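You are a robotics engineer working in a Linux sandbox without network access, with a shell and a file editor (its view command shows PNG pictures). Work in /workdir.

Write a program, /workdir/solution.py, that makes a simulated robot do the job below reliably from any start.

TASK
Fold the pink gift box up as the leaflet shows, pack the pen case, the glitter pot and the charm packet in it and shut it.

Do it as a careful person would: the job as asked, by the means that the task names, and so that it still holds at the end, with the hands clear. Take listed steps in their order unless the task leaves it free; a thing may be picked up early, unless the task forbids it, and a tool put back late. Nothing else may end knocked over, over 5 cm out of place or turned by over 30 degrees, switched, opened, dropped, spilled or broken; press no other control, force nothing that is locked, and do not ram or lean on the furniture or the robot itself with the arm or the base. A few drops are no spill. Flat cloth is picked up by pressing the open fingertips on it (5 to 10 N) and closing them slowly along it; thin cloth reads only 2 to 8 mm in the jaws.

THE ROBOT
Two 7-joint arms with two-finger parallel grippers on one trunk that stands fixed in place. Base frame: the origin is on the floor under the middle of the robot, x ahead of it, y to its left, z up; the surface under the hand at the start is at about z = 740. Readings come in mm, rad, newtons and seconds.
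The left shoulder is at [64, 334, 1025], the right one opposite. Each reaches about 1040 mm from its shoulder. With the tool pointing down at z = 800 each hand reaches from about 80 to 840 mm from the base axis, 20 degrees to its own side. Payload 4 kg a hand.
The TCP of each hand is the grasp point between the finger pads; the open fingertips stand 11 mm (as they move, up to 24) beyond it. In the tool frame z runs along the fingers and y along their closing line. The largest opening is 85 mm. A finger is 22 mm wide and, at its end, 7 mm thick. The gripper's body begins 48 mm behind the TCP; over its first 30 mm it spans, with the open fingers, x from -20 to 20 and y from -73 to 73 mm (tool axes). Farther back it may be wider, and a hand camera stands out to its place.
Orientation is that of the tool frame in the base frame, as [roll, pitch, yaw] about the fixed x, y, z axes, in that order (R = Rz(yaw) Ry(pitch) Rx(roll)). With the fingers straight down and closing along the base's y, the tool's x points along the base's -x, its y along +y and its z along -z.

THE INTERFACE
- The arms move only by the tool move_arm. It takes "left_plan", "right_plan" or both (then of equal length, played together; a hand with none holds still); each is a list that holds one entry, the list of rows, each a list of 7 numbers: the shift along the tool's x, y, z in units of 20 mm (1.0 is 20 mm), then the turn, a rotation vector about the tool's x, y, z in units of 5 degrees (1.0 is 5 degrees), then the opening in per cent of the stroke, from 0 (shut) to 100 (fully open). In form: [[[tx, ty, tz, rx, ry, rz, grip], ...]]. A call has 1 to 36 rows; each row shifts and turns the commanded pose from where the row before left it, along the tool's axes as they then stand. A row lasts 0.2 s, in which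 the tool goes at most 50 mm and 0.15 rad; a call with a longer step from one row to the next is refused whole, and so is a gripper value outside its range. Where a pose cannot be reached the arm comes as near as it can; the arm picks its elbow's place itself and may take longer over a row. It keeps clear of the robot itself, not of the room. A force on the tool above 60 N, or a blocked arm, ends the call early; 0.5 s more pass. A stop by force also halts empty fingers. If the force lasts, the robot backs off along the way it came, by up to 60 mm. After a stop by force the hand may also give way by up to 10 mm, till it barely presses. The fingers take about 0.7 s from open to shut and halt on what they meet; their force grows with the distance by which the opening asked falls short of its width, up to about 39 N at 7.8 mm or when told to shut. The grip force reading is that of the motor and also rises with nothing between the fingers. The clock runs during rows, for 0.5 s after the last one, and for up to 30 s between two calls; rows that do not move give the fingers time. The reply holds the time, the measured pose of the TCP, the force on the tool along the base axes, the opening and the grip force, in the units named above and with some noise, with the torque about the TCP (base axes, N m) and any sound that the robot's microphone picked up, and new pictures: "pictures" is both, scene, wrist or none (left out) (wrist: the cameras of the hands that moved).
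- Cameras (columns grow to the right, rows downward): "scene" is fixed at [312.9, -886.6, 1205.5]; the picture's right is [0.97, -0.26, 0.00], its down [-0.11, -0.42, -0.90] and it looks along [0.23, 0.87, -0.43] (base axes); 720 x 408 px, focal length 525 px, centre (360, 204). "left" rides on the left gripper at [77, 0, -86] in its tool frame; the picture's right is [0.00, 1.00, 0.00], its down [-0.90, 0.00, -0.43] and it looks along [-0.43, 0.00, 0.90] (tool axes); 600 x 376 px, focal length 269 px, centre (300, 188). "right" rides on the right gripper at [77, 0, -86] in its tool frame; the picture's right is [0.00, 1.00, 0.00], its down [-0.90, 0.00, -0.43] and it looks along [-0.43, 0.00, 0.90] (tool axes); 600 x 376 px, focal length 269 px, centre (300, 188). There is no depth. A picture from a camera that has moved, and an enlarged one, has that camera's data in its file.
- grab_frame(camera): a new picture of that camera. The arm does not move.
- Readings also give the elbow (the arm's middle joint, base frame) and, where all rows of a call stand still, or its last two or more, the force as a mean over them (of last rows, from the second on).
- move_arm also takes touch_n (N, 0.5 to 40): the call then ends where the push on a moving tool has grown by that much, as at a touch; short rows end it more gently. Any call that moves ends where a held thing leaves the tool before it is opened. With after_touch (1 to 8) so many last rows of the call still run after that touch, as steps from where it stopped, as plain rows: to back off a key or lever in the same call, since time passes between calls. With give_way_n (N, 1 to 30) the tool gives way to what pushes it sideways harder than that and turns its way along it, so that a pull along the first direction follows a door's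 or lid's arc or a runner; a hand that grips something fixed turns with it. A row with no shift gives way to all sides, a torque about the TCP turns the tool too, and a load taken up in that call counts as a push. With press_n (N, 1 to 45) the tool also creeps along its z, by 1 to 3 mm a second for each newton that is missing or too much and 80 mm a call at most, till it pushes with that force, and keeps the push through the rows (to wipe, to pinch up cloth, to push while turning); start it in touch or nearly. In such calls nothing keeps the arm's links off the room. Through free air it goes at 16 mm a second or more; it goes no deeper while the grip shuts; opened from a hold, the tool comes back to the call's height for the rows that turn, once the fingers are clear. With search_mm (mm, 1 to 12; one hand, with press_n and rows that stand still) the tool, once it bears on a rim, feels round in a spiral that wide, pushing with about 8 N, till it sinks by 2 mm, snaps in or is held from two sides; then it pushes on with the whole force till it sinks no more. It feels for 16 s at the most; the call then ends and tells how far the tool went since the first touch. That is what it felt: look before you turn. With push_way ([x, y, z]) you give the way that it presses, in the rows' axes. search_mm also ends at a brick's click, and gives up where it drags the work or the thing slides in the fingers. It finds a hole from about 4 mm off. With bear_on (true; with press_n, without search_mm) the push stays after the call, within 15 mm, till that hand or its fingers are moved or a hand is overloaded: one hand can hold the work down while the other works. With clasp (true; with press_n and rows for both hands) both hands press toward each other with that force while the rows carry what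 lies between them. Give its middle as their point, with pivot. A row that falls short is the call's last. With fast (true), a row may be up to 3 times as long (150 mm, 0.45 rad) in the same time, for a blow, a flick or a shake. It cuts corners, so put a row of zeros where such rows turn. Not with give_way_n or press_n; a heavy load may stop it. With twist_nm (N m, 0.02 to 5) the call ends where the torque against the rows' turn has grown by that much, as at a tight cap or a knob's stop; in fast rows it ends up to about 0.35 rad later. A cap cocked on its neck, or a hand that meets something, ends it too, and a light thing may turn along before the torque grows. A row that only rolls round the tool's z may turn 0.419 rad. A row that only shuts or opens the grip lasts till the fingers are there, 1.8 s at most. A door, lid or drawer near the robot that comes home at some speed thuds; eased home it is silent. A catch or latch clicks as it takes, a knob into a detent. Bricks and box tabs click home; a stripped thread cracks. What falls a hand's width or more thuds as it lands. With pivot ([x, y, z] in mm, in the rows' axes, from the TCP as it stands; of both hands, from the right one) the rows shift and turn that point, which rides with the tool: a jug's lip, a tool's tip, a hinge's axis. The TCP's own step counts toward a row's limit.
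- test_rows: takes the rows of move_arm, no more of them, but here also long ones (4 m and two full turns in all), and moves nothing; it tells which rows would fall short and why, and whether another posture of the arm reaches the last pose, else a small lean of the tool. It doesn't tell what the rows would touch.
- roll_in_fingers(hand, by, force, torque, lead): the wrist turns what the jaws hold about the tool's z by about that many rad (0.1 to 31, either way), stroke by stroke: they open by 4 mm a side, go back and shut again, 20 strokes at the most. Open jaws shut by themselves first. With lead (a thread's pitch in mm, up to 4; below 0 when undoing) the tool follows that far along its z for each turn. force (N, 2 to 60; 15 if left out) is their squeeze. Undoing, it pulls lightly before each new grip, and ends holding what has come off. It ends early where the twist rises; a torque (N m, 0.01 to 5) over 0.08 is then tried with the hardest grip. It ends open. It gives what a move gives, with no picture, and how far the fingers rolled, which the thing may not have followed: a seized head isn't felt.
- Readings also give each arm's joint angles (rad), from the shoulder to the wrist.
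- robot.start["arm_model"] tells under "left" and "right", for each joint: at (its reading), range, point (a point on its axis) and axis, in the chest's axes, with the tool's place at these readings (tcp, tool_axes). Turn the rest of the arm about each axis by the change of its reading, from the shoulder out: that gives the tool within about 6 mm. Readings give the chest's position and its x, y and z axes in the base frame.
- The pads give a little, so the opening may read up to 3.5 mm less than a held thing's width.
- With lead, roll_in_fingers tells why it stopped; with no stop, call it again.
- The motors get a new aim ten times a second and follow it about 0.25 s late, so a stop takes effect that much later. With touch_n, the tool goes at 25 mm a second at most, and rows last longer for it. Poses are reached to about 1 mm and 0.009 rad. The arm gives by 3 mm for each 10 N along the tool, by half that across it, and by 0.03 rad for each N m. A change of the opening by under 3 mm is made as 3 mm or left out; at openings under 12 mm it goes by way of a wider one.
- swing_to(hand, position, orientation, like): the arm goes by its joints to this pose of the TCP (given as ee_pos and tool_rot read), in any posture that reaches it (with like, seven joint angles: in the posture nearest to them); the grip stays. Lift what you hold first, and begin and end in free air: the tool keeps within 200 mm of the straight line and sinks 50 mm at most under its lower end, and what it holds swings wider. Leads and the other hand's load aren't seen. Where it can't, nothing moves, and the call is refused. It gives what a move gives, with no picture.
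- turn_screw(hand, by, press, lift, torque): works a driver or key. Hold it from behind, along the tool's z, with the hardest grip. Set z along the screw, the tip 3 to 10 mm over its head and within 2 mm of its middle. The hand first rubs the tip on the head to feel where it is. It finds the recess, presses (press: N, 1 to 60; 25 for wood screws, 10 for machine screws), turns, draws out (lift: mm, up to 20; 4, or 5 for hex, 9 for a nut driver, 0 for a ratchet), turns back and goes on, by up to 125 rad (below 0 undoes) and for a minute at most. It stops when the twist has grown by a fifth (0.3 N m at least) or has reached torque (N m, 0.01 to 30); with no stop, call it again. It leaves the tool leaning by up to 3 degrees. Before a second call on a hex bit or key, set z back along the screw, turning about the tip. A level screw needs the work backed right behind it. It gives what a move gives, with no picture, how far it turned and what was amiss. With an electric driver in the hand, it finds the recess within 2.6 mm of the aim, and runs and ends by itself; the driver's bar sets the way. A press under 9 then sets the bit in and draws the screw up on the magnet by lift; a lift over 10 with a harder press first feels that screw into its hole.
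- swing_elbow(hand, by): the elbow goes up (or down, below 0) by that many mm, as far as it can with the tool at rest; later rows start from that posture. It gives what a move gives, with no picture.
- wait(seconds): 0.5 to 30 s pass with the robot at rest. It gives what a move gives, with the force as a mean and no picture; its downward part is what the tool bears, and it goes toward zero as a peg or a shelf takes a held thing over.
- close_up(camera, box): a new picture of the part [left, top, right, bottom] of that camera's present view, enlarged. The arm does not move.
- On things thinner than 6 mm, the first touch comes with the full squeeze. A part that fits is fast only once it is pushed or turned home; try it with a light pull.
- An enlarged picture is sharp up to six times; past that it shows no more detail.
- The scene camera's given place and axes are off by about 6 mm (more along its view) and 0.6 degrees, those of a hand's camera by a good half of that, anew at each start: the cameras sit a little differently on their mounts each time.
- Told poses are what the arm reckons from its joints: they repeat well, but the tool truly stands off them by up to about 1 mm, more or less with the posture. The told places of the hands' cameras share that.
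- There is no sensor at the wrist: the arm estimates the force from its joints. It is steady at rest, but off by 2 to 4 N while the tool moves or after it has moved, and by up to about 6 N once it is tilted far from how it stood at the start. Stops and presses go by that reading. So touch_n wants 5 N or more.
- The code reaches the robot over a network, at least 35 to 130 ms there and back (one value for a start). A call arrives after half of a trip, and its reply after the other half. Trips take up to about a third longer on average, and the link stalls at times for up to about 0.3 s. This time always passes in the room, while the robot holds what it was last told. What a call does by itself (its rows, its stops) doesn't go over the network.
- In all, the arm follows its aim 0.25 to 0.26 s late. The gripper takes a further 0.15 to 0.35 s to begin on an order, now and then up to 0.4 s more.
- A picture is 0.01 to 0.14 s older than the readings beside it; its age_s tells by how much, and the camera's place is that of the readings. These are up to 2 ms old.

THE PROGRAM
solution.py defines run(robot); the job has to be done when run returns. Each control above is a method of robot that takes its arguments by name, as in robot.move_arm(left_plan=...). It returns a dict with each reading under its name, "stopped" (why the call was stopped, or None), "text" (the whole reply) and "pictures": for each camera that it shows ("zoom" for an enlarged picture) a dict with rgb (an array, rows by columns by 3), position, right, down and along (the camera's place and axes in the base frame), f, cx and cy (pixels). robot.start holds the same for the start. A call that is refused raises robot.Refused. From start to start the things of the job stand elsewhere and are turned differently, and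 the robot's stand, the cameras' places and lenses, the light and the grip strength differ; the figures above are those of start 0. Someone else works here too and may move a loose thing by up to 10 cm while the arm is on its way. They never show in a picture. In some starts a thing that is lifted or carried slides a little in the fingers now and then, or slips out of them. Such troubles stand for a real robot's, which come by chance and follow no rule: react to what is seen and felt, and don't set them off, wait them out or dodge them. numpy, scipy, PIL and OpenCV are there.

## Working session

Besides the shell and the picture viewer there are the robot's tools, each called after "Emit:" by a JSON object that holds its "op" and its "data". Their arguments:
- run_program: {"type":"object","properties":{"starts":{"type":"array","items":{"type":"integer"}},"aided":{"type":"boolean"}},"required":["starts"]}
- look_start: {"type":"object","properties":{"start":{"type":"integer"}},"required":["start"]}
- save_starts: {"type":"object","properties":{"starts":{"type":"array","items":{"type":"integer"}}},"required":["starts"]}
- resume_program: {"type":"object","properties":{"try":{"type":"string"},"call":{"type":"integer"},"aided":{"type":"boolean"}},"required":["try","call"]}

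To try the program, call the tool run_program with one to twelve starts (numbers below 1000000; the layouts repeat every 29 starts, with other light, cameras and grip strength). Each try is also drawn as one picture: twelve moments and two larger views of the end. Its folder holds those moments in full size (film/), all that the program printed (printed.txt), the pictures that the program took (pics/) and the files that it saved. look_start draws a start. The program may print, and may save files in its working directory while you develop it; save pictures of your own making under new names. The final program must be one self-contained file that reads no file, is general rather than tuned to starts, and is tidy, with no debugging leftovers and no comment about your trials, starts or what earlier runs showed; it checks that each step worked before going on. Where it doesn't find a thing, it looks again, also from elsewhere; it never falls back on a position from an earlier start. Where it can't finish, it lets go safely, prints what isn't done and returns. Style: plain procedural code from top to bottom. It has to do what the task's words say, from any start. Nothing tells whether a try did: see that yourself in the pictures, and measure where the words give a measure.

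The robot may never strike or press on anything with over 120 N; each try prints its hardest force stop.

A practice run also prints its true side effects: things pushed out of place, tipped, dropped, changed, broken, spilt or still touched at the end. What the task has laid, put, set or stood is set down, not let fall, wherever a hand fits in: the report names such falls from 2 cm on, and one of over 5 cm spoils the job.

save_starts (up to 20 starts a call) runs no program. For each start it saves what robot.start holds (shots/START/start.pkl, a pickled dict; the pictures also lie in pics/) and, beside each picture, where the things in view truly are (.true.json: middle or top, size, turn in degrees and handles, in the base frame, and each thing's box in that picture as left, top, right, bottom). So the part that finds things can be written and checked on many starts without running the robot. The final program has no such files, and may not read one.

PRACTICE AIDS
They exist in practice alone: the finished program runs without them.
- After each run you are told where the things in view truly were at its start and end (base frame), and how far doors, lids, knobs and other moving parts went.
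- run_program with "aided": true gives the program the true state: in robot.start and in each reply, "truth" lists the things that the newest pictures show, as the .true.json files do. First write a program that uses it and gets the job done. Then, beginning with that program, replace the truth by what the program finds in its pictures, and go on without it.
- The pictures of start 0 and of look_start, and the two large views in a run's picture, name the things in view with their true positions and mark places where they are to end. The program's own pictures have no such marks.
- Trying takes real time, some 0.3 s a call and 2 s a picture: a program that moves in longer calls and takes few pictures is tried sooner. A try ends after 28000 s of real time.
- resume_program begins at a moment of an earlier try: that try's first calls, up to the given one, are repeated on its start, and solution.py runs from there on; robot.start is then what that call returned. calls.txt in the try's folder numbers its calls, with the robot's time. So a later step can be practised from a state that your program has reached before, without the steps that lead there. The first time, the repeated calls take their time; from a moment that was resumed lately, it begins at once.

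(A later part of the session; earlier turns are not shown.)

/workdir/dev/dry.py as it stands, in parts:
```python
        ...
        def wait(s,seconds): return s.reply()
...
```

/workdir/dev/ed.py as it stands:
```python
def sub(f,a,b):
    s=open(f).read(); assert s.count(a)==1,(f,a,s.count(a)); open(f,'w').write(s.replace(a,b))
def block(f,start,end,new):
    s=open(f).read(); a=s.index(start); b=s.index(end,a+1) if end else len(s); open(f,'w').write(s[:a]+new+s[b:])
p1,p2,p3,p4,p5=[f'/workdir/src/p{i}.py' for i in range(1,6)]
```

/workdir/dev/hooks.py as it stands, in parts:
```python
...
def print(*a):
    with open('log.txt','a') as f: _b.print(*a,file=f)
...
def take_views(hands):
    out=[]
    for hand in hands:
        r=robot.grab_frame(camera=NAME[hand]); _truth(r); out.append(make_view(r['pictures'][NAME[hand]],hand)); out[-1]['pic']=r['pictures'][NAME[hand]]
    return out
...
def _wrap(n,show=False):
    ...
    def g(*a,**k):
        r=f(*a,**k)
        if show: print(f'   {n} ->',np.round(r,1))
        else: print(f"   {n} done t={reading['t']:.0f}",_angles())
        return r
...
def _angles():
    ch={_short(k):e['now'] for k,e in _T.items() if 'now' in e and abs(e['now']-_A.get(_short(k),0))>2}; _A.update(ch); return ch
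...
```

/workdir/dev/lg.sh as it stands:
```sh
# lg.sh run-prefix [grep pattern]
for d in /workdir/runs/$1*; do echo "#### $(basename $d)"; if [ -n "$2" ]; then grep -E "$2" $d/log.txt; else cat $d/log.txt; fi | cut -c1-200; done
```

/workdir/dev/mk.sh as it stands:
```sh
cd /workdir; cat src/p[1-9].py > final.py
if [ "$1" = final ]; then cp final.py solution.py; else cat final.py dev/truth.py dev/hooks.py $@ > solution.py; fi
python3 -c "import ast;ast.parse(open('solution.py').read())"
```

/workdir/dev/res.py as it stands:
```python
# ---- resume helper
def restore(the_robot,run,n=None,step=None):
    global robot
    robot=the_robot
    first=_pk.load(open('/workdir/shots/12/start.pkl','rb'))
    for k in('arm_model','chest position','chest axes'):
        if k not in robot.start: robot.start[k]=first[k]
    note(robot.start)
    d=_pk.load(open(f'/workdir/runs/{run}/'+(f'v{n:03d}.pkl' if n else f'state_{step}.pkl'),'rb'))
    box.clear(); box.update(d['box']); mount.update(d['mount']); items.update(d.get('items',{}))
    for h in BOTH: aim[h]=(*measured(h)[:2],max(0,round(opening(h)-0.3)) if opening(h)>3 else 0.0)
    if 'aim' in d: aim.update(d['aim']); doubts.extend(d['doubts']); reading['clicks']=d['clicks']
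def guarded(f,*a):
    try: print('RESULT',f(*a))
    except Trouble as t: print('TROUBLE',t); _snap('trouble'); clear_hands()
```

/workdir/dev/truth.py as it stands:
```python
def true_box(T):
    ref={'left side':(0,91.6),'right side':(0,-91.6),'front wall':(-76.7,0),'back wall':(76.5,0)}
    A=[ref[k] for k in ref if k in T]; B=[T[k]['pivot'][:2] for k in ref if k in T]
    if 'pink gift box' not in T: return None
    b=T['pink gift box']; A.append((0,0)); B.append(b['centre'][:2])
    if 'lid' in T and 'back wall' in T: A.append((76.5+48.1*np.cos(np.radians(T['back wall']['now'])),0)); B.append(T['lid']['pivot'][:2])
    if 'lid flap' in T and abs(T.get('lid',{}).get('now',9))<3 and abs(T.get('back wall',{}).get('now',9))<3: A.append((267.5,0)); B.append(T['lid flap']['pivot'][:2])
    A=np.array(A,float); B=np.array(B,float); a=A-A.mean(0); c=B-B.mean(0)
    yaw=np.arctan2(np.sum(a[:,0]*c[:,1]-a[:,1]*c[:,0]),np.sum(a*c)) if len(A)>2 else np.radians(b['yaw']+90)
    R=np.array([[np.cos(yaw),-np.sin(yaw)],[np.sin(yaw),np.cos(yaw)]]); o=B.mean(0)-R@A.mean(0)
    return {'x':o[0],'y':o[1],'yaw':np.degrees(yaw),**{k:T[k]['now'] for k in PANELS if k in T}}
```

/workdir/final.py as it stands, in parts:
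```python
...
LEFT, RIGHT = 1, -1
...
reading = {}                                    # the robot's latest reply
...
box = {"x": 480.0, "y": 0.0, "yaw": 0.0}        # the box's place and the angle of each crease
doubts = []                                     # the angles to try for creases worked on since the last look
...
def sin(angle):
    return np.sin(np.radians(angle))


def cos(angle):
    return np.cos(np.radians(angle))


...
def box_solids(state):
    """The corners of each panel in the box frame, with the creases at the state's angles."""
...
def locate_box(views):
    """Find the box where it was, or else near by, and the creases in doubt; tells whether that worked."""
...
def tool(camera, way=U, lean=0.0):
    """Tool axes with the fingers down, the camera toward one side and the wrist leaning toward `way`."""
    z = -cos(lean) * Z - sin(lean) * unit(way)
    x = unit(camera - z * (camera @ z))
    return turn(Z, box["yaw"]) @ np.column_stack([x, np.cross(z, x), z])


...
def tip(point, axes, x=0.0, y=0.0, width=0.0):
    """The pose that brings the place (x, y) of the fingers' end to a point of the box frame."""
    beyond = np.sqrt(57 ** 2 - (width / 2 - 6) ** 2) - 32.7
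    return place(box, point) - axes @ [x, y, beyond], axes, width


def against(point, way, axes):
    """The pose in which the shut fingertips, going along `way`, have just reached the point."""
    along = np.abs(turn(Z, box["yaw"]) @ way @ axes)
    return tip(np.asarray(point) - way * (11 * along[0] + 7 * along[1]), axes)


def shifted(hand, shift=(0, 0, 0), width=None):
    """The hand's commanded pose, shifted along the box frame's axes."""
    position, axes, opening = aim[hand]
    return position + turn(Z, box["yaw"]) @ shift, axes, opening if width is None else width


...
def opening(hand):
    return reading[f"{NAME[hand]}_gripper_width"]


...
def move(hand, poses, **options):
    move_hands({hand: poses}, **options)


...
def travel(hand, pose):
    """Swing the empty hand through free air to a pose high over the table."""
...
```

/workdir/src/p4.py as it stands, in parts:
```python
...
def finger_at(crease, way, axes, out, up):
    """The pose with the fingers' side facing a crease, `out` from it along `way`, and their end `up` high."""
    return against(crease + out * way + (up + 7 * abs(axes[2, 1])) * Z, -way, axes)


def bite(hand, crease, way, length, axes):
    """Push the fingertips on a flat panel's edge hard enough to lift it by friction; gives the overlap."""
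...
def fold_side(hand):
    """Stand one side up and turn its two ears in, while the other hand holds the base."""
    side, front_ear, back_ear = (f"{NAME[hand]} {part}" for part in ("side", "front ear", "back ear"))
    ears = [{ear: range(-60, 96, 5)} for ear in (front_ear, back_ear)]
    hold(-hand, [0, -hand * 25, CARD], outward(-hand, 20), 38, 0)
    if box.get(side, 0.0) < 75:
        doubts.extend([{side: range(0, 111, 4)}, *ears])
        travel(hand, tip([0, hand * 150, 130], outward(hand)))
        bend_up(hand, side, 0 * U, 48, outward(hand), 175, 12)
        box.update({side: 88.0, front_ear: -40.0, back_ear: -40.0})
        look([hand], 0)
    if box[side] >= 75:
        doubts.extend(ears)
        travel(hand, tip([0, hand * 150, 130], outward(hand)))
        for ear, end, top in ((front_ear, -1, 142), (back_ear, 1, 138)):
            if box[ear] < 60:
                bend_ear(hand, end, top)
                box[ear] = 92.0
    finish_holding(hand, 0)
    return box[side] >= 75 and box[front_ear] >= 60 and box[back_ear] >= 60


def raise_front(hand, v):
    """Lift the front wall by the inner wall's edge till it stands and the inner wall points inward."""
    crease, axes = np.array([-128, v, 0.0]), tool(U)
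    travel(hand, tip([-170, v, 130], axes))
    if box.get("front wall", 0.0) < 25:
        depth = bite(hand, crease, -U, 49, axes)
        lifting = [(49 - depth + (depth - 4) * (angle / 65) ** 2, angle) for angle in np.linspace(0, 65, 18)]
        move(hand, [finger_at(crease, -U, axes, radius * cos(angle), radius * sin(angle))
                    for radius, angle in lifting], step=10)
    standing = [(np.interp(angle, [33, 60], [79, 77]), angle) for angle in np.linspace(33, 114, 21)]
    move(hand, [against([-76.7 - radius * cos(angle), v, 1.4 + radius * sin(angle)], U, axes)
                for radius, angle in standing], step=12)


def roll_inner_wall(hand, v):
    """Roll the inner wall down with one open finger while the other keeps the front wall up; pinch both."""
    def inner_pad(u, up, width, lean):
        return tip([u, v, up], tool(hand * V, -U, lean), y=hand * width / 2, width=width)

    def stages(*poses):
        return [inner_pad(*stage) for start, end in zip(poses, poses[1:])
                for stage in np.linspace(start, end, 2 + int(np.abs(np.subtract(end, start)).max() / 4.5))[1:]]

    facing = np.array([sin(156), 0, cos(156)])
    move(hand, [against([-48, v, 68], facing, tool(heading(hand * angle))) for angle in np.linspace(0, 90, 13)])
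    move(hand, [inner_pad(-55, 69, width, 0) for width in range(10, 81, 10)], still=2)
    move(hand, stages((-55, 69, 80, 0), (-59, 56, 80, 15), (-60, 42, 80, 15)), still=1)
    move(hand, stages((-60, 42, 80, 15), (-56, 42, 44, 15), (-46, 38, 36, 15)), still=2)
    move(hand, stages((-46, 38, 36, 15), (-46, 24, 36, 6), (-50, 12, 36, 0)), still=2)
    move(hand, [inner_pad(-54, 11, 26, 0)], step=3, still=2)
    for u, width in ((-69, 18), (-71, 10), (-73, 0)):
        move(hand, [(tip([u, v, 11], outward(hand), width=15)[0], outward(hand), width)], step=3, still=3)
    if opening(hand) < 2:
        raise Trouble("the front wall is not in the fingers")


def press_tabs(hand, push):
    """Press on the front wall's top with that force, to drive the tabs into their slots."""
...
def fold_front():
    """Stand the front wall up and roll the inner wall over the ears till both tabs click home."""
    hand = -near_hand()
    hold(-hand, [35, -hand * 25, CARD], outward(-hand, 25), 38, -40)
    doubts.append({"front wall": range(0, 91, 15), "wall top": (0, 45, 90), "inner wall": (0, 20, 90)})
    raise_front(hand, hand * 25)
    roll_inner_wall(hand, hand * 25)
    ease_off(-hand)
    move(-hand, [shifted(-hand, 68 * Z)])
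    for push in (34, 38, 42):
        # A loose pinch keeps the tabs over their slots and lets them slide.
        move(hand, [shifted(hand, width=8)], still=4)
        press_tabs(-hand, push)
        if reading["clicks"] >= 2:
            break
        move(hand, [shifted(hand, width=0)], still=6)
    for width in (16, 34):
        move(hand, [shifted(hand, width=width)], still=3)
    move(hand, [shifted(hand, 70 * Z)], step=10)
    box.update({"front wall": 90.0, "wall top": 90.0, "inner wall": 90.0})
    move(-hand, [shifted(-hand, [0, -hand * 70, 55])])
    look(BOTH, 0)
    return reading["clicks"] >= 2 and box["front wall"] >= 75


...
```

View /workdir/pics/a.png

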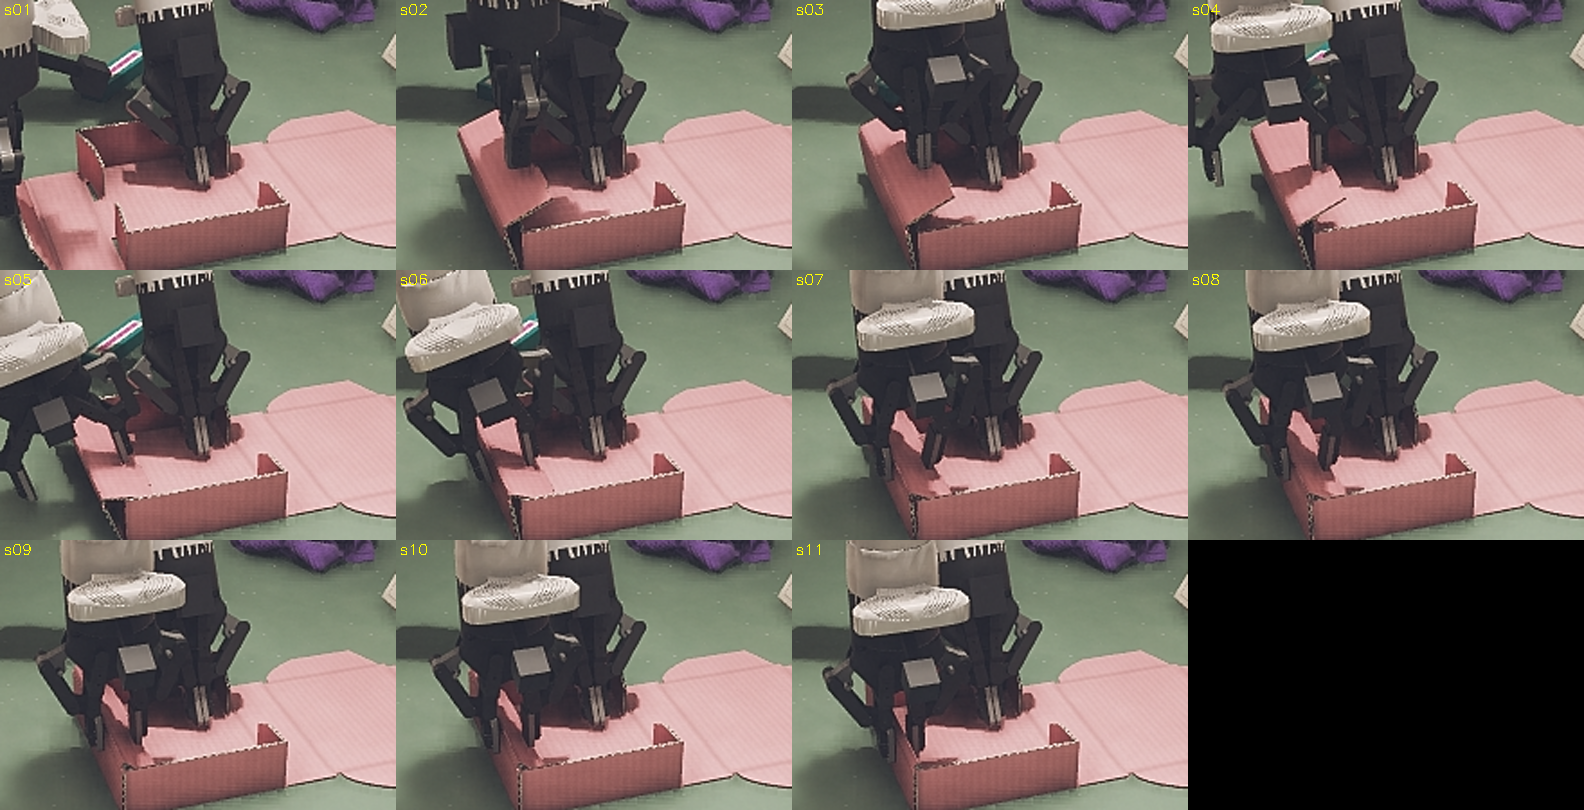

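```bash
cd /workdir && for s in 3 5 7; do bash dev/lg.sh 043_start$s "raise_front|roll_inner|press_tabs|click" ; done; python3 - <<'E'
exec(open('/workdir/dev/ed.py').read())
block(p4,'def raise_front','def roll_inner_wall','''def raise_front(hand, v):
    """Lift the front wall by the inner wall's edge till it stands and the inner wall points inward."""
    crease, axes = np.array([-76.7, v, 0.0]), tool(U)
    travel(hand, tip([-170, v, 130], axes))
    start = 100.3 - bite(hand, crease, -U, 100.3, axes)
    angles = np.r_[np.linspace(0, 30, 16), np.linspace(34, 114, 21)]
    radii = np.interp(angles, [25, 60, 90, 114], [start, 76, 70, 77])
    move(hand, [finger_at(crease, -U, axes, radius * cos(angle), radius * sin(angle))
                for radius, angle in zip(radii, angles)], step=12)


''')
sub(p4,'''    move(hand, stages((-60, 42, 80, 15), (-56, 42, 44, 15), (-46, 38, 36, 15)), still=2)
    move(hand, stages((-46, 38, 36, 15), (-46, 24, 36, 6), (-50, 12, 36, 0)), still=2)
''','''    move(hand, stages((-60, 42, 80, 15), (-56, 44, 44, 15), (-44, 42, 35, 15)), still=2)
    move(hand, stages((-44, 42, 35, 15), (-44, 26, 35, 6), (-49, 12, 32, 0)), still=2)
''')
sub(p4,'''    for push in (34, 38, 42):
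        # A loose pinch keeps the tabs over their slots and lets them slide.
        move(hand, [shifted(hand, width=8)], still=4)
        press_tabs(-hand, push)
''','''    for width in (9.3, 8.2, 10.4, 7, 11.5):
        # A loose pinch of the right width keeps the tabs over their slots and lets them slide.
        move(hand, [shifted(hand, width=width)], still=4)
        press_tabs(-hand, 36)
''')
sub(p4,"((front_ear, -1, 142), (back_ear, 1, 138))","((front_ear, -1, 140), (back_ear, 1, 138))")
s=open('dev/hooks.py').read()
s=s.replace("""print(f"   {n} done t={reading['t']:.0f}",_angles())""","""print(f"   {n} done t={reading['t']:.0f}",_angles(),'w',opening(1),opening(-1))""")
open('dev/hooks.py','w').write(s)
E
cat > dev/x2.py <<'E'
def raise_front(hand, v):
    crease, axes = np.array([-76.7, v, 0.0]), tool(U)
    travel(hand, tip([-170, v, 130], axes))
    start = 100.3 - bite(hand, crease, -U, 100.3, axes)
    angles = np.r_[np.linspace(0, 30, 16), np.linspace(34, 114, 21)]
    radii = np.interp(angles, [25, 60, 90, 114], [start, 76, 70, 77])
    P=[finger_at(crease, -U, axes, radius * cos(angle), radius * sin(angle)) for radius, angle in zip(radii, angles)]
    for i in range(0,37,4): move(hand,P[i:i+4], step=12)
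_SNAP=('roll_inner_wall','raise_front')
def run(r):
    restore(r,'043_start6',13); guarded(fold_front)
E
bash dev/mk.sh dev/res.py dev/x2.py
```

```text
#### 043_start3
   raise_front done t=298 {'LBE': 92.3, 'LS': 88.0, 'LFE': 96.1, 'RBE': 97.5, 'RS': 92.0, 'FW': 85.4, 'WT': 23.0, 'RFE': 100.7, 'IW': 49.0}
   roll_inner_wall done t=314 {'LFE': 90.0, 'FW': 90.6, 'WT': 57.3, 'RFE': 89.9, 'IW': 122.0}
   press_tabs done t=329 {'WT': 70.3, 'IW': 109.8}
   TEXT heard: click, click
   press_tabs done t=349 {'WT': 83.1, 'IW': 97.4}
#### 043_start5
   raise_front done t=310 {'LBE': 93.0, 'LS': 88.3, 'RS': 87.7, 'LFE': 96.2, 'RBE': 92.6, 'RFE': 94.8, 'FW': 82.9, 'WT': 24.2, 'IW': 52.1}
   roll_inner_wall done t=326 {'LFE': 90.0, 'RFE': 90.0, 'FW': 90.7, 'WT': 54.6, 'IW': 123.8}
   TEXT heard: click, click
   press_tabs done t=342 {'WT': 82.6, 'IW': 97.9}
#### 043_start7
   raise_front done t=313 {'RBE': 93.8, 'RS': 88.4, 'LFE': 94.8, 'IW': 22.0, 'WT': 44.4, 'FW': 85.7, 'LS': 88.4, 'LBE': 92.0, 'RFE': 96.6}
   roll_inner_wall done t=329 {'RS': 90.5, 'LFE': 89.6, 'IW': 109.8, 'WT': 70.3, 'FW': 90.0, 'LS': 90.5, 'RFE': 89.6}
   TEXT heard: click, click
   press_tabs done t=348 {'IW': 96.8, 'WT': 83.7}
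```

Emit:
{"op": "resume_program", "data": {"try": "043_start6", "call": 102, "aided": true}}

```text
start 6: the program ran to its end; ended at 460 s after 124 calls; force stops 0; side effects: none; picture: runs/047_start6/film.png
truly, at the start (base frame, mm): pink gift box middle [594.0, 44.0, 741.0], turned -114.0 degrees; pen case middle [573.0, 338.0, 749.0], turned -44.0 degrees; pink gift box inside top [595.0, 43.0, 743.0], turned -114.0 degrees; glitter pot middle [467.0, -228.0, 750.0], turned -118.0 degrees; charm packet middle [594.0, -262.0, 749.0], turned -88.0 degrees; pink gift box left front ear middle [546.0, 191.0, 741.0], turned to -0.0 degrees (shut 90.0, open 0.0); pink gift box inner wall middle [451.0, 106.0, 741.0], turned to 0.0 degrees (shut 90.0, open 0.0); pink gift box wall top middle [476.0, 95.0, 741.0], turned to -0.0 degrees (shut 90.0, open 0.0); pink gift box front wall middle [501.0, 84.0, 741.0], turned to -0.0 degrees (shut 90.0, open 0.0); pink gift box left side middle [640.0, 150.0, 741.0], turned to 0.0 degrees (shut 90.0, open 0.0); pink gift box right side middle [547.0, -62.0, 741.0], turned to 0.0 degrees (shut 90.0, open 0.0); pink gift box right back ear middle [639.0, -102.0, 741.0], turned to 0.0 degrees (shut 90.0, open 0.0); pink gift box right front ear middle [453.0, -21.0, 741.0], turned to -0.0 degrees (shut 90.0, open 0.0); pink gift box right lid wing middle [734.0, -132.0, 741.0], turned to 0.0 degrees (shut 90.0, open 0.0); pink gift box left back ear middle [732.0, 110.0, 741.0], turned to 0.0 degrees (shut 90.0, open 0.0); pink gift box back wall middle [686.0, 4.0, 741.0], turned to -0.0 degrees (shut 90.0, open 0.0)
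truly, at the end (base frame, mm): pink gift box middle [552.0, 42.0, 742.0], turned -89.0 degrees; pen case middle [573.0, 338.0, 749.0], turned -44.0 degrees; pink gift box inside top [554.0, 42.0, 743.0], turned -89.0 degrees; glitter pot middle [467.0, -228.0, 750.0], turned -118.0 degrees; charm packet middle [594.0, -262.0, 749.0], turned -88.0 degrees; pink gift box left side middle [550.0, 132.0, 766.0], turned to 92.0 degrees (shut 90.0, open 0.0); pink gift box right side middle [554.0, -51.0, 766.0], turned to 87.1 degrees (shut 90.0, open 0.0); pink gift box left front ear middle [485.0, 103.0, 765.0], turned to 104.8 degrees (shut 90.0, open 0.0); pink gift box right front ear middle [480.0, -23.0, 767.0], turned to 89.2 degrees (shut 90.0, open 0.0); pink gift box left back ear middle [622.0, 107.0, 765.0], turned to 94.8 degrees (shut 90.0, open 0.0); pink gift box right back ear middle [625.0, -22.0, 767.0], turned to 93.0 degrees (shut 90.0, open 0.0); pink gift box inner wall middle [407.0, 39.0, 773.0], turned to -1.0 degrees (shut 90.0, open 0.0); pink gift box front wall middle [452.0, 40.0, 747.0], turned to 12.8 degrees (shut 90.0, open 0.0); pink gift box wall top middle [426.0, 39.0, 755.0], turned to 31.7 degrees (shut 90.0, open 0.0); pink gift box back wall middle [653.0, 44.0, 742.0], turned to -0.0 degrees (shut 90.0, open 0.0); pink gift box left lid wing middle [749.0, 151.0, 742.0], turned to 0.0 degrees (shut 90.0, open 0.0)
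truly, parts that move: pink gift box left front ear turns from 90 (shut) to 0 (open) degrees: -0 at the start, -0 to 105 on the way, 104.8 at the end; pink gift box inner wall turns from 90 (shut) to 0 (open) degrees: 0 at the start, -1.1 to 14.6 on the way, -1 at the end; pink gift box wall top turns from 90 (shut) to 0 (open) degrees: -0 at the start, -0 to 82 on the way, 31.7 at the end; pink gift box front wall turns from 90 (shut) to 0 (open) degrees: -0 at the start, -0 to 43.6 on the way, 12.8 at the end; pink gift box left side turns from 90 (shut) to 0 (open) degrees: 0 at the start, 0 to 92.1 on the way, 92 at the end; pink gift box right side turns from 90 (shut) to 0 (open) degrees: 0 at the start, 0 to 87.3 on the way, 87.1 at the end; pink gift box right back ear turns from 90 (shut) to 0 (open) degrees: 0 at the start, 0 to 93.1 on the way, 93 at the end; pink gift box right front ear turns from 90 (shut) to 0 (open) degrees: -0 at the start, -0 to 95.7 on the way, 89.2 at the end
```

```bash
cd /workdir; bash dev/lg.sh 047
```

```text
#### 047_start6
  v1 t=294 n=1 ok (550,38,1.6) err [ 0.1 -0.7  0.1] LS=93/88 LFE=98/101 LBE=98/95 RS=91/87 RFE=102/96 RBE=96/93
   bite -> 13.4
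   s1 raise_front:7 t=309 3.0 1.0 0 {'RS': 87.3, 'LS': 88.3, 'RFE': 95.7, 'LBE': 94.8, 'LFE': 100.7, 'RBE': 93.1, 'FW': 2.9} F [ 4.  2. 31.] [-14.  -1.   2.]
   s2 raise_front:7 t=310 4.0 1.0 0 {'WT': 8.9, 'IW': 8.5} F [ 4.  2. 31.] [-14.  -2.   3.]
   s3 raise_front:7 t=312 4.0 1.0 0 {'WT': 15.3, 'IW': 14.5} F [ 4.  2. 31.] [-12.  -1.   4.]
   s4 raise_front:7 t=313 4.0 1.0 0 {'WT': 33.9} F [ 4.  2. 31.] [-8. -1.  3.]
   s5 raise_front:7 t=315 4.0 1.0 0 {'FW': 8.9, 'WT': 54.9} F [ 4.  2. 31.] [-3. -0.  2.]
   s6 raise_front:7 t=316 4.0 1.0 0 {'FW': 17.3, 'WT': 69.4} F [ 4.  2. 31.] [-3.  2.  1.]
   s7 raise_front:7 t=318 4.0 1.0 0 {'FW': 29.3, 'WT': 78.1, 'IW': 12.2} F [ 4.  2. 31.] [-2.  1.  1.]
   s8 raise_front:7 t=319 4.0 1.0 0 {'FW': 43.6, 'WT': 82.0} F [ 4.  2. 31.] [-2.  1.  2.]
   s9 raise_front:7 t=321 4.0 1.0 1 {'FW': 17.4, 'WT': 41.6, 'IW': 0.1} F [ 4.  2. 31.] [-1. -0.  0.]
   s10 raise_front:7 t=323 4.0 1.0 1 {} F [ 4.  2. 31.] [-0. -0.  0.]
   s11 roll_inner_wall:10 t=326 4.0 1.0 1 {} F [ 4.  2. 31.] [ 0. -0.  0.]
   s12 roll_inner_wall:11 t=329 4.0 1.0 1 {} F [ 4.  2. 31.] [0. 0. 1.]
   s13 roll_inner_wall:12 t=331 4.0 1.0 1 {'FW': 4.5, 'WT': 28.3} F [ 4.  2. 31.] [-0. -0.  2.]
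   s14 roll_inner_wall:13 t=335 4.0 1.0 1 {'FW': 12.4, 'WT': 31.5} F [ 4.  2. 31.] [-0.  1.  1.]
   s15 roll_inner_wall:14 t=337 4.0 1.0 1 {} F [ 3.  2. 31.] [ 0. -0.  1.]
   s16 roll_inner_wall:15 t=339 4.0 1.0 1 {} F [ 3.  2. 31.] [ 1. -1.  0.]
   s17 roll_inner_wall:17 t=340 3.0 1.0 1 {} F [ 3.  2. 32.] [ 1. -0.  0.]
   s18 roll_inner_wall:17 t=342 3.0 1.0 1 {'RFE': 92.1} F [ 3.  2. 32.] [ 1. -1.  0.]
   s19 roll_inner_wall:17 t=343 3.0 1.0 1 {'RFE': 86.9} F [ 3.  2. 31.] [ 0. -1.  1.]
   roll_inner_wall done t=343 {} w 0.0 3.2
   press_tabs done t=364 {'LS': 92.0, 'LFE': 104.4} w 0.0 9.9
   press_tabs done t=383 {'RFE': 89.4} w 0.0 8.0
   press_tabs done t=403 {} w 0.0 9.9
   press_tabs done t=423 {} w 0.0 8.0
   press_tabs done t=443 {} w 0.0 12.2
  v2 t=459 n=2 ok (552,41,1.3) err [ 0.1 -0.6  0.2] FW=16/13 WT=0/32 IW=31/-1 LS=96/92 LFE=99/105 RFE=101/89
RESULT False
```

```bash
cd /workdir && python3 - <<'E'
exec(open('/workdir/dev/ed.py').read())
sub(p4,'''    angles = np.r_[np.linspace(0, 30, 16), np.linspace(34, 114, 21)]
    radii = np.interp(angles, [25, 60, 90, 114], [start, 76, 70, 77])
''','''    angles = np.r_[np.linspace(0, 28, 15), np.linspace(32, 114, 21)]
    radii = np.interp(angles, [30, 70, 97], [start, start - 3, 66])
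''')
sub(p4,"against([-48, v, 68], facing","against([-49, v, 61], facing")
sub(p4,"inner_pad(-55, 69, width, 0)","inner_pad(-56, 62, width, 0)")
sub(p4,"stages((-55, 69, 80, 0), (-59, 56, 80, 15), (-60, 42, 80, 15))","stages((-56, 62, 80, 0), (-59, 54, 80, 15), (-60, 43, 80, 15))")
sub(p4,"stages((-60, 42, 80, 15), (-56, 44, 44, 15)","stages((-60, 43, 80, 15), (-56, 44, 44, 15)")
sub(p4,'''step=3, still=3)
    if opening(hand) < 2:''','''step=3, still=3)
    if opening(hand) < 5:''')
s=open('dev/x2.py').read()
s=s.replace("np.r_[np.linspace(0, 30, 16), np.linspace(34, 114, 21)]","np.r_[np.linspace(0, 28, 15), np.linspace(32, 114, 21)]").replace("[25, 60, 90, 114], [start, 76, 70, 77]","[30, 70, 97], [start, start - 3, 66]").replace("for i in range(0,37,4): move(hand,P[i:i+4], step=12)","for a,b in((0,12),(12,17),(17,22),(22,26),(26,29),(29,32),(32,36)): move(hand,P[a:b], step=12)")
s+='''    out=[]
    for w in (7,7.6,8.2,8.8,9.4,10,10.6,11.2):
        move(RIGHT,[shifted(RIGHT,width=0)],still=1); move(RIGHT,[shifted(RIGHT,width=w)],still=3); out.append((w,opening(RIGHT)))
    print(out)
'''
open('dev/x2.py','w').write(s)
E
bash dev/mk.sh dev/res.py dev/x2.py
```

```text
(no output)
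```

Emit:
{"op": "resume_program", "data": {"try": "043_start6", "call": 102, "aided": true}}

```text
start 6: the program ran to its end; ended at 376 s after 70 calls; force stops 0; side effects: none; picture: runs/048_start6/film.png
truly, at the start (base frame, mm): pink gift box middle [594.0, 44.0, 741.0], turned -114.0 degrees; pen case middle [573.0, 338.0, 749.0], turned -44.0 degrees; pink gift box inside top [595.0, 43.0, 743.0], turned -114.0 degrees; glitter pot middle [467.0, -228.0, 750.0], turned -118.0 degrees; charm packet middle [594.0, -262.0, 749.0], turned -88.0 degrees; pink gift box left front ear middle [546.0, 191.0, 741.0], turned to -0.0 degrees (shut 90.0, open 0.0); pink gift box inner wall middle [451.0, 106.0, 741.0], turned to 0.0 degrees (shut 90.0, open 0.0); pink gift box wall top middle [476.0, 95.0, 741.0], turned to -0.0 degrees (shut 90.0, open 0.0); pink gift box front wall middle [501.0, 84.0, 741.0], turned to -0.0 degrees (shut 90.0, open 0.0); pink gift box left side middle [640.0, 150.0, 741.0], turned to 0.0 degrees (shut 90.0, open 0.0); pink gift box right side middle [547.0, -62.0, 741.0], turned to 0.0 degrees (shut 90.0, open 0.0); pink gift box right back ear middle [639.0, -102.0, 741.0], turned to 0.0 degrees (shut 90.0, open 0.0); pink gift box right front ear middle [453.0, -21.0, 741.0], turned to -0.0 degrees (shut 90.0, open 0.0); pink gift box right lid wing middle [734.0, -132.0, 741.0], turned to 0.0 degrees (shut 90.0, open 0.0); pink gift box left back ear middle [732.0, 110.0, 741.0], turned to 0.0 degrees (shut 90.0, open 0.0); pink gift box back wall middle [686.0, 4.0, 741.0], turned to -0.0 degrees (shut 90.0, open 0.0)
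truly, at the end (base frame, mm): pink gift box middle [552.0, 39.0, 742.0], turned -87.0 degrees; pen case middle [573.0, 338.0, 749.0], turned -44.0 degrees; pink gift box inside top [553.0, 39.0, 743.0], turned -87.0 degrees; glitter pot middle [467.0, -228.0, 750.0], turned -118.0 degrees; charm packet middle [594.0, -262.0, 749.0], turned -88.0 degrees; pink gift box right front ear middle [481.0, -28.0, 767.0], turned to 88.6 degrees (shut 90.0, open 0.0); pink gift box left back ear middle [619.0, 108.0, 766.0], turned to 96.3 degrees (shut 90.0, open 0.0); pink gift box inner wall middle [405.0, 32.0, 771.0], turned to -0.8 degrees (shut 90.0, open 0.0); pink gift box left side middle [547.0, 131.0, 766.0], turned to 88.2 degrees (shut 90.0, open 0.0); pink gift box left front ear middle [481.0, 99.0, 766.0], turned to 100.7 degrees (shut 90.0, open 0.0); pink gift box wall top middle [426.0, 33.0, 753.0], turned to 31.5 degrees (shut 90.0, open 0.0); pink gift box front wall middle [452.0, 34.0, 746.0], turned to 10.7 degrees (shut 90.0, open 0.0); pink gift box right side middle [556.0, -53.0, 766.0], turned to 87.4 degrees (shut 90.0, open 0.0); pink gift box right back ear middle [627.0, -23.0, 767.0], turned to 93.1 degrees (shut 90.0, open 0.0); pink gift box back wall middle [652.0, 44.0, 742.0], turned to -0.1 degrees (shut 90.0, open 0.0); pink gift box lid middle [748.0, 48.0, 742.0], turned to 0.0 degrees (shut 90.0, open 0.0)
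truly, parts that move: pink gift box left front ear turns from 90 (shut) to 0 (open) degrees: -0 at the start, -0 to 100.7 on the way, 100.7 at the end; pink gift box inner wall turns from 90 (shut) to 0 (open) degrees: 0 at the start, -0.8 to 14.7 on the way, -0.8 at the end; pink gift box wall top turns from 90 (shut) to 0 (open) degrees: -0 at the start, -0 to 77.3 on the way, 31.5 at the end; pink gift box front wall turns from 90 (shut) to 0 (open) degrees: -0 at the start, -0 to 36.9 on the way, 10.7 at the end; pink gift box left side turns from 90 (shut) to 0 (open) degrees: 0 at the start, 0 to 88.2 on the way, 88.2 at the end; pink gift box right side turns from 90 (shut) to 0 (open) degrees: 0 at the start, 0 to 87.4 on the way, 87.4 at the end; pink gift box right back ear turns from 90 (shut) to 0 (open) degrees: 0 at the start, 0 to 93.1 on the way, 93.1 at the end; pink gift box right front ear turns from 90 (shut) to 0 (open) degrees: -0 at the start, -0 to 95.7 on the way, 88.6 at the end
```

```bash
cd /workdir; bash dev/lg.sh 048
```

```text
#### 048_start6
  v1 t=294 n=1 ok (549,38,1.6) err [-0.1 -0.7  0.1] LS=92/88 LFE=98/101 LBE=98/96 RS=91/87 RFE=102/96 RBE=96/93
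   bite -> 14.0
   s1 raise_front:7 t=310 4.0 1.0 1 {'RS': 87.3, 'LS': 88.2, 'RFE': 95.7, 'LBE': 96.3, 'LFE': 100.7, 'RBE': 93.1, 'FW': 3.9, 'WT': 16.4, 'IW': 14.7} F [ 5.  1. 30.] [-12.  -3.   4.]
   s2 raise_front:7 t=312 4.0 1.0 1 {'FW': 7.8, 'WT': 37.6} F [ 4.  1. 31.] [-6. -1.  2.]
   s3 raise_front:7 t=314 4.0 1.0 1 {'FW': 22.0, 'WT': 48.8} F [ 4.  1. 31.] [-3. -0.  2.]
   s4 raise_front:7 t=315 4.0 1.0 1 {'FW': 33.5, 'WT': 59.4} F [ 4.  1. 31.] [-3.  0.  2.]
   s5 raise_front:7 t=317 4.0 1.0 1 {'FW': 36.9, 'WT': 77.3, 'IW': 11.9} F [ 4.  1. 31.] [-3.  2.  2.]
   s6 raise_front:7 t=319 4.0 1.0 1 {'FW': 15.0, 'WT': 42.5, 'IW': -0.1} F [ 4.  1. 31.] [0. 1. 1.]
   s7 raise_front:7 t=320 4.0 1.0 1 {} F [ 4.  2. 31.] [-0. -0.  0.]
   s8 roll_inner_wall:10 t=324 4.0 1.0 1 {} F [ 4.  1. 31.] [ 0.  0. -0.]
   s9 roll_inner_wall:11 t=327 4.0 1.0 1 {} F [ 4.  1. 31.] [-1.  1.  0.]
   s10 roll_inner_wall:12 t=329 4.0 1.0 1 {'FW': 4.3, 'WT': 28.8} F [ 4.  1. 31.] [0. 1. 1.]
   s11 roll_inner_wall:13 t=333 4.0 1.0 1 {'FW': 10.7, 'WT': 31.5} F [ 4.  1. 31.] [-0.  1.  2.]
   s12 roll_inner_wall:14 t=336 4.0 1.0 1 {} F [ 4.  2. 31.] [-0.  0.  0.]
   s13 roll_inner_wall:15 t=337 4.0 1.0 1 {} F [ 4.  2. 32.] [-1.  0.  0.]
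   s14 roll_inner_wall:17 t=338 4.0 1.0 1 {} F [ 4.  2. 32.] [-1.  0.  0.]
   s15 roll_inner_wall:17 t=340 4.0 1.0 1 {'RFE': 92.4} F [ 4.  2. 32.] [-0. -0.  0.]
   s16 roll_inner_wall:17 t=341 4.0 1.0 1 {'RFE': 87.1} F [ 4.  2. 32.] [0. 0. 0.]
TROUBLE the front wall is not in the fingers
   s17 trouble t=341 4.0 1.0 1 {} F [ 4.  2. 32.] [0. 0. 0.]
[(7, 8.0), (7.6, 8.0), (8.2, 8.0), (8.8, 9.9), (9.4, 9.9), (10, 9.9), (10.6, 10.9), (11.2, 10.9)]
```

```bash
cd /workdir; python3 - <<'E'
exec(open('/workdir/dev/ed.py').read())
block(p4,'def raise_front','def roll_inner_wall','''def raise_front(hand, v):
    """Lift the front wall by the inner wall's edge till it stands and the inner wall points inward."""
    crease, axes = np.array([-76.7, v, 0.0]), tool(U)

    def arc(angles, radii):
        return [finger_at(crease, -U, axes, radius * cos(angle), radius * sin(angle))
                for angle, radius in np.broadcast(angles, radii)]

    travel(hand, tip([-185, v, 130], axes))
    extent = -np.vstack(box_solids(box))[:, 0].min()
    if extent < 135:
        move(hand, [finger_at(crease, -U, axes, 70, up) for up in (60, 3)], step=20)
        move(hand, arc(np.linspace(5, 88, 15), 40), step=8)
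        wait(6)
        move(hand, [finger_at(crease, -U, axes, 4, 64)], step=10)
        return
    if box.get("wall top", 0.0) < 15:
        depth = bite(hand, crease, -U, 100.3, axes)
        move(hand, arc(np.r_[0:30:2, 30:59:4], 100.3 - depth), step=12)
        box.update({"front wall": 5.0, "wall top": 24.0})
        move(hand, [finger_at(crease, -U, axes, 108, up) for up in (60, 110)], step=15)
        locate_box(take_views([hand]))
    # The fingers start anew well below the edge, so that they cannot slip off it.
    angles = np.linspace(3, 114, 32)
    move(hand, [finger_at(crease, -U, axes, 108, up) for up in (60, 5)], step=20)
    move(hand, arc(angles, np.interp(angles, [3, 22, 51], [94, 78, 68])), step=10)


''')
sub(p4,'''    move(hand, stages((-56, 62, 80, 0), (-59, 54, 80, 15), (-60, 43, 80, 15)), still=1)
    move(hand, stages((-60, 43, 80, 15), (-56, 44, 44, 15), (-44, 42, 35, 15)), still=2)
    move(hand, stages((-44, 42, 35, 15), (-44, 26, 35, 6), (-49, 12, 32, 0)), still=2)
''','''    move(hand, stages((-56, 62, 80, 0), (-55, 58, 80, 27), (-45, 58, 39, 27)), still=2)
    move(hand, stages((-45, 58, 39, 27), (-44, 42, 36, 15)), still=1)
    move(hand, stages((-44, 42, 36, 15), (-44, 26, 36, 6), (-49, 12, 33, 0)), still=2)
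''')
sub(p4,'''    doubts.append({"front wall": range(0, 91, 15), "wall top": (0, 45, 90), "inner wall": (0, 20, 90)})
    raise_front(hand, hand * 25)
''','''    try:
        raise_front(hand, hand * 25)
    finally:
        doubts.append({"front wall": (0, 12, 50, 90), "wall top": (0, 35, 60, 90), "inner wall": (0, 30, 60, 90)})
''')
sub(p4,"(9.3, 8.2, 10.4, 7, 11.5)","(9.3, 8.2, 10.4, 7.5, 11.2)")
E
cat > dev/x2.py <<'E'
_SNAP=('roll_inner_wall','raise_front')
def run(r):
    restore(r,'043_start6',13); guarded(fold_front)
E
python3 dev/dry.py 3 9 0;bash dev/mk.sh dev/res.py dev/x2.py
```

```text
3 (399.0, -90.0, 6.0) calls 330 {'fold_front/roll_inner_wall:1:roll': 15, 'fold_front/press_tabs:-1:near': 277, 'shut_lid:1:gap': 17, 'shut_lid:-1:gap': 16}
9 (450.0, 100.0, 36.0) calls 330 {'fold_front/roll_inner_wall:-1:roll': 17, 'shut_lid:-1:gap': 17, 'shut_lid:1:gap': 16}
0 (453.0, -145.0, -14.0) calls 330 {'fold_front/roll_inner_wall:1:roll': 18, 'shut_lid:1:gap': 17, 'shut_lid:-1:gap': 16}
```

Emit:
{"op": "resume_program", "data": {"try": "043_start6", "call": 102, "aided": true}}

```text
start 6: the program ran to its end; ended at 461 s after 110 calls; force stops 0; side effects: none; picture: runs/049_start6/film.png
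truly, at the start (base frame, mm): pink gift box middle [594.0, 44.0, 741.0], turned -114.0 degrees; pen case middle [573.0, 338.0, 749.0], turned -44.0 degrees; pink gift box inside top [595.0, 43.0, 743.0], turned -114.0 degrees; glitter pot middle [467.0, -228.0, 750.0], turned -118.0 degrees; charm packet middle [594.0, -262.0, 749.0], turned -88.0 degrees; pink gift box left front ear middle [546.0, 191.0, 741.0], turned to -0.0 degrees (shut 90.0, open 0.0); pink gift box inner wall middle [451.0, 106.0, 741.0], turned to 0.0 degrees (shut 90.0, open 0.0); pink gift box wall top middle [476.0, 95.0, 741.0], turned to -0.0 degrees (shut 90.0, open 0.0); pink gift box front wall middle [501.0, 84.0, 741.0], turned to -0.0 degrees (shut 90.0, open 0.0); pink gift box left side middle [640.0, 150.0, 741.0], turned to 0.0 degrees (shut 90.0, open 0.0); pink gift box right side middle [547.0, -62.0, 741.0], turned to 0.0 degrees (shut 90.0, open 0.0); pink gift box right back ear middle [639.0, -102.0, 741.0], turned to 0.0 degrees (shut 90.0, open 0.0); pink gift box right front ear middle [453.0, -21.0, 741.0], turned to -0.0 degrees (shut 90.0, open 0.0); pink gift box right lid wing middle [734.0, -132.0, 741.0], turned to 0.0 degrees (shut 90.0, open 0.0); pink gift box left back ear middle [732.0, 110.0, 741.0], turned to 0.0 degrees (shut 90.0, open 0.0); pink gift box back wall middle [686.0, 4.0, 741.0], turned to -0.0 degrees (shut 90.0, open 0.0)
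truly, at the end (base frame, mm): pink gift box middle [550.0, 37.0, 741.0], turned -87.0 degrees; pen case middle [573.0, 338.0, 749.0], turned -44.0 degrees; pink gift box inside top [552.0, 37.0, 743.0], turned -87.0 degrees; glitter pot middle [467.0, -228.0, 750.0], turned -118.0 degrees; charm packet middle [594.0, -262.0, 749.0], turned -88.0 degrees; pink gift box left side middle [546.0, 128.0, 766.0], turned to 91.6 degrees (shut 90.0, open 0.0); pink gift box right side middle [554.0, -53.0, 766.0], turned to 91.6 degrees (shut 90.0, open 0.0); pink gift box inner wall middle [467.0, 34.0, 797.0], turned to 41.6 degrees (shut 90.0, open 0.0); pink gift box left back ear middle [618.0, 104.0, 765.0], turned to 94.9 degrees (shut 90.0, open 0.0); pink gift box right front ear middle [480.0, -28.0, 765.0], turned to 89.5 degrees (shut 90.0, open 0.0); pink gift box right back ear middle [625.0, -23.0, 765.0], turned to 92.7 degrees (shut 90.0, open 0.0); pink gift box left front ear middle [474.0, 96.0, 765.0], turned to 89.6 degrees (shut 90.0, open 0.0); pink gift box wall top middle [446.0, 33.0, 783.0], turned to 57.2 degrees (shut 90.0, open 0.0); pink gift box front wall middle [459.0, 33.0, 761.0], turned to 52.3 degrees (shut 90.0, open 0.0); pink gift box back wall middle [651.0, 42.0, 742.0], turned to 0.1 degrees (shut 90.0, open 0.0); pink gift box left lid wing middle [745.0, 152.0, 742.0], turned to 0.0 degrees (shut 90.0, open 0.0)
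truly, parts that move: pink gift box left front ear turns from 90 (shut) to 0 (open) degrees: -0 at the start, -0 to 105.2 on the way, 89.6 at the end; pink gift box inner wall turns from 90 (shut) to 0 (open) degrees: 0 at the start, 0 to 74 on the way, 41.6 at the end; pink gift box wall top turns from 90 (shut) to 0 (open) degrees: -0 at the start, -0 to 99 on the way, 57.2 at the end; pink gift box front wall turns from 90 (shut) to 0 (open) degrees: -0 at the start, -0 to 91.1 on the way, 52.3 at the end; pink gift box left side turns from 90 (shut) to 0 (open) degrees: 0 at the start, 0 to 91.6 on the way, 91.6 at the end; pink gift box right side turns from 90 (shut) to 0 (open) degrees: 0 at the start, 0 to 91.6 on the way, 91.6 at the end; pink gift box right back ear turns from 90 (shut) to 0 (open) degrees: 0 at the start, 0 to 93.1 on the way, 92.7 at the end; pink gift box right front ear turns from 90 (shut) to 0 (open) degrees: -0 at the start, -0 to 104.8 on the way, 89.5 at the end
```

```bash
cd /workdir; bash dev/lg.sh 049
```

```text
#### 049_start6
  v1 t=294 n=1 ok (550,38,1.6) err [-0.  -0.9  0.1] LS=92/88 LFE=98/101 LBE=98/95 RS=92/87 RFE=102/96 RBE=96/93
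   bite -> 13.3
   s1 raise_front:18 t=313 4.0 1.0 0 {'RS': 87.3, 'LS': 88.2, 'RFE': 95.7, 'LBE': 94.9, 'LFE': 100.7, 'RBE': 93.1, 'FW': 26.5, 'WT': 43.7, 'IW': 13.5} F [ 3.  1. 30.] [-3.  1.  0.]
   s2 raise_front:20 t=315 4.0 1.0 0 {'FW': 6.5, 'WT': 17.6, 'IW': 0.0} F [ 3.  1. 30.] [-0.  0.  0.]
  v2 t=315 n=1 ok (553,39,2.5) err [-1.1  0.4  0.1] FW=5/6 WT=22/18
   s3 raise_front:24 t=319 1.0 -0.0 -1 {} F [ 3.  1. 30.] [ 0. -1.  0.]
   s4 raise_front:25 t=327 1.0 -0.0 -1 {'RFE': 104.8, 'LFE': 105.2, 'FW': 91.1, 'WT': 51.5, 'IW': 9.7} F [ 3.  1. 30.] [-6.  1.  3.]
   raise_front done t=327 {} w 0.0 0.0
   s5 roll_inner_wall:10 t=330 1.0 -0.0 -1 {'RFE': 101.9, 'LFE': 102.4, 'WT': 53.7} F [ 3.  1. 30.] [-1. -0.  5.]
   s6 roll_inner_wall:11 t=333 1.0 -0.0 -1 {'RFE': 98.8, 'WT': 46.5, 'IW': 6.3} F [ 3.  1. 30.] [-1.  1.  5.]
   s7 roll_inner_wall:12 t=337 1.0 -0.0 0 {'WT': 55.2} F [ 3.  1. 30.] [-3. -0.  4.]
   s8 roll_inner_wall:13 t=339 1.0 -0.0 0 {'WT': 83.1, 'IW': 8.4} F [ 3.  1. 30.] [-0.  0.  8.]
   s9 roll_inner_wall:14 t=342 1.0 -0.0 -1 {'RS': 91.5, 'LS': 91.6, 'RFE': 91.7, 'LFE': 91.9, 'WT': 99.0, 'IW': 56.8} F [ 3.  1. 30.] [ 1.  0. 15.]
   s10 roll_inner_wall:15 t=344 1.0 -0.0 -1 {} F [ 3.  1. 30.] [ 2. -0. 15.]
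   s11 roll_inner_wall:17 t=345 1.0 -0.0 -1 {'RFE': 89.6, 'LFE': 89.7, 'FW': 88.7, 'IW': 59.7} F [ 3.  1. 31.] [ 5. -0. 14.]
   s12 roll_inner_wall:17 t=347 1.0 -0.0 -1 {} F [ 3.  1. 30.] [ 7.  1. 14.]
   s13 roll_inner_wall:17 t=348 1.0 -0.0 -1 {} F [ 2.  1. 31.] [10.  1. 12.]
   roll_inner_wall done t=348 {} w 0.0 38.1
   press_tabs done t=370 {} w 0.0 35.8
   press_tabs done t=390 {} w 0.0 31.7
   press_tabs done t=410 {'WT': 95.2, 'IW': 64.3} w 0.0 15.7
   press_tabs done t=428 {'WT': 91.9, 'IW': 69.1} w 0.0 15.4
   press_tabs done t=446 {} w 0.0 15.7
  v3 t=461 n=2 ok (551,37,2.6) err [ 0.3 -0.6  0. ] FW=52/52 WT=92/57 IW=0/42 LS=95/92 LFE=98/90 RS=95/92 RFE=102/90
RESULT False
```

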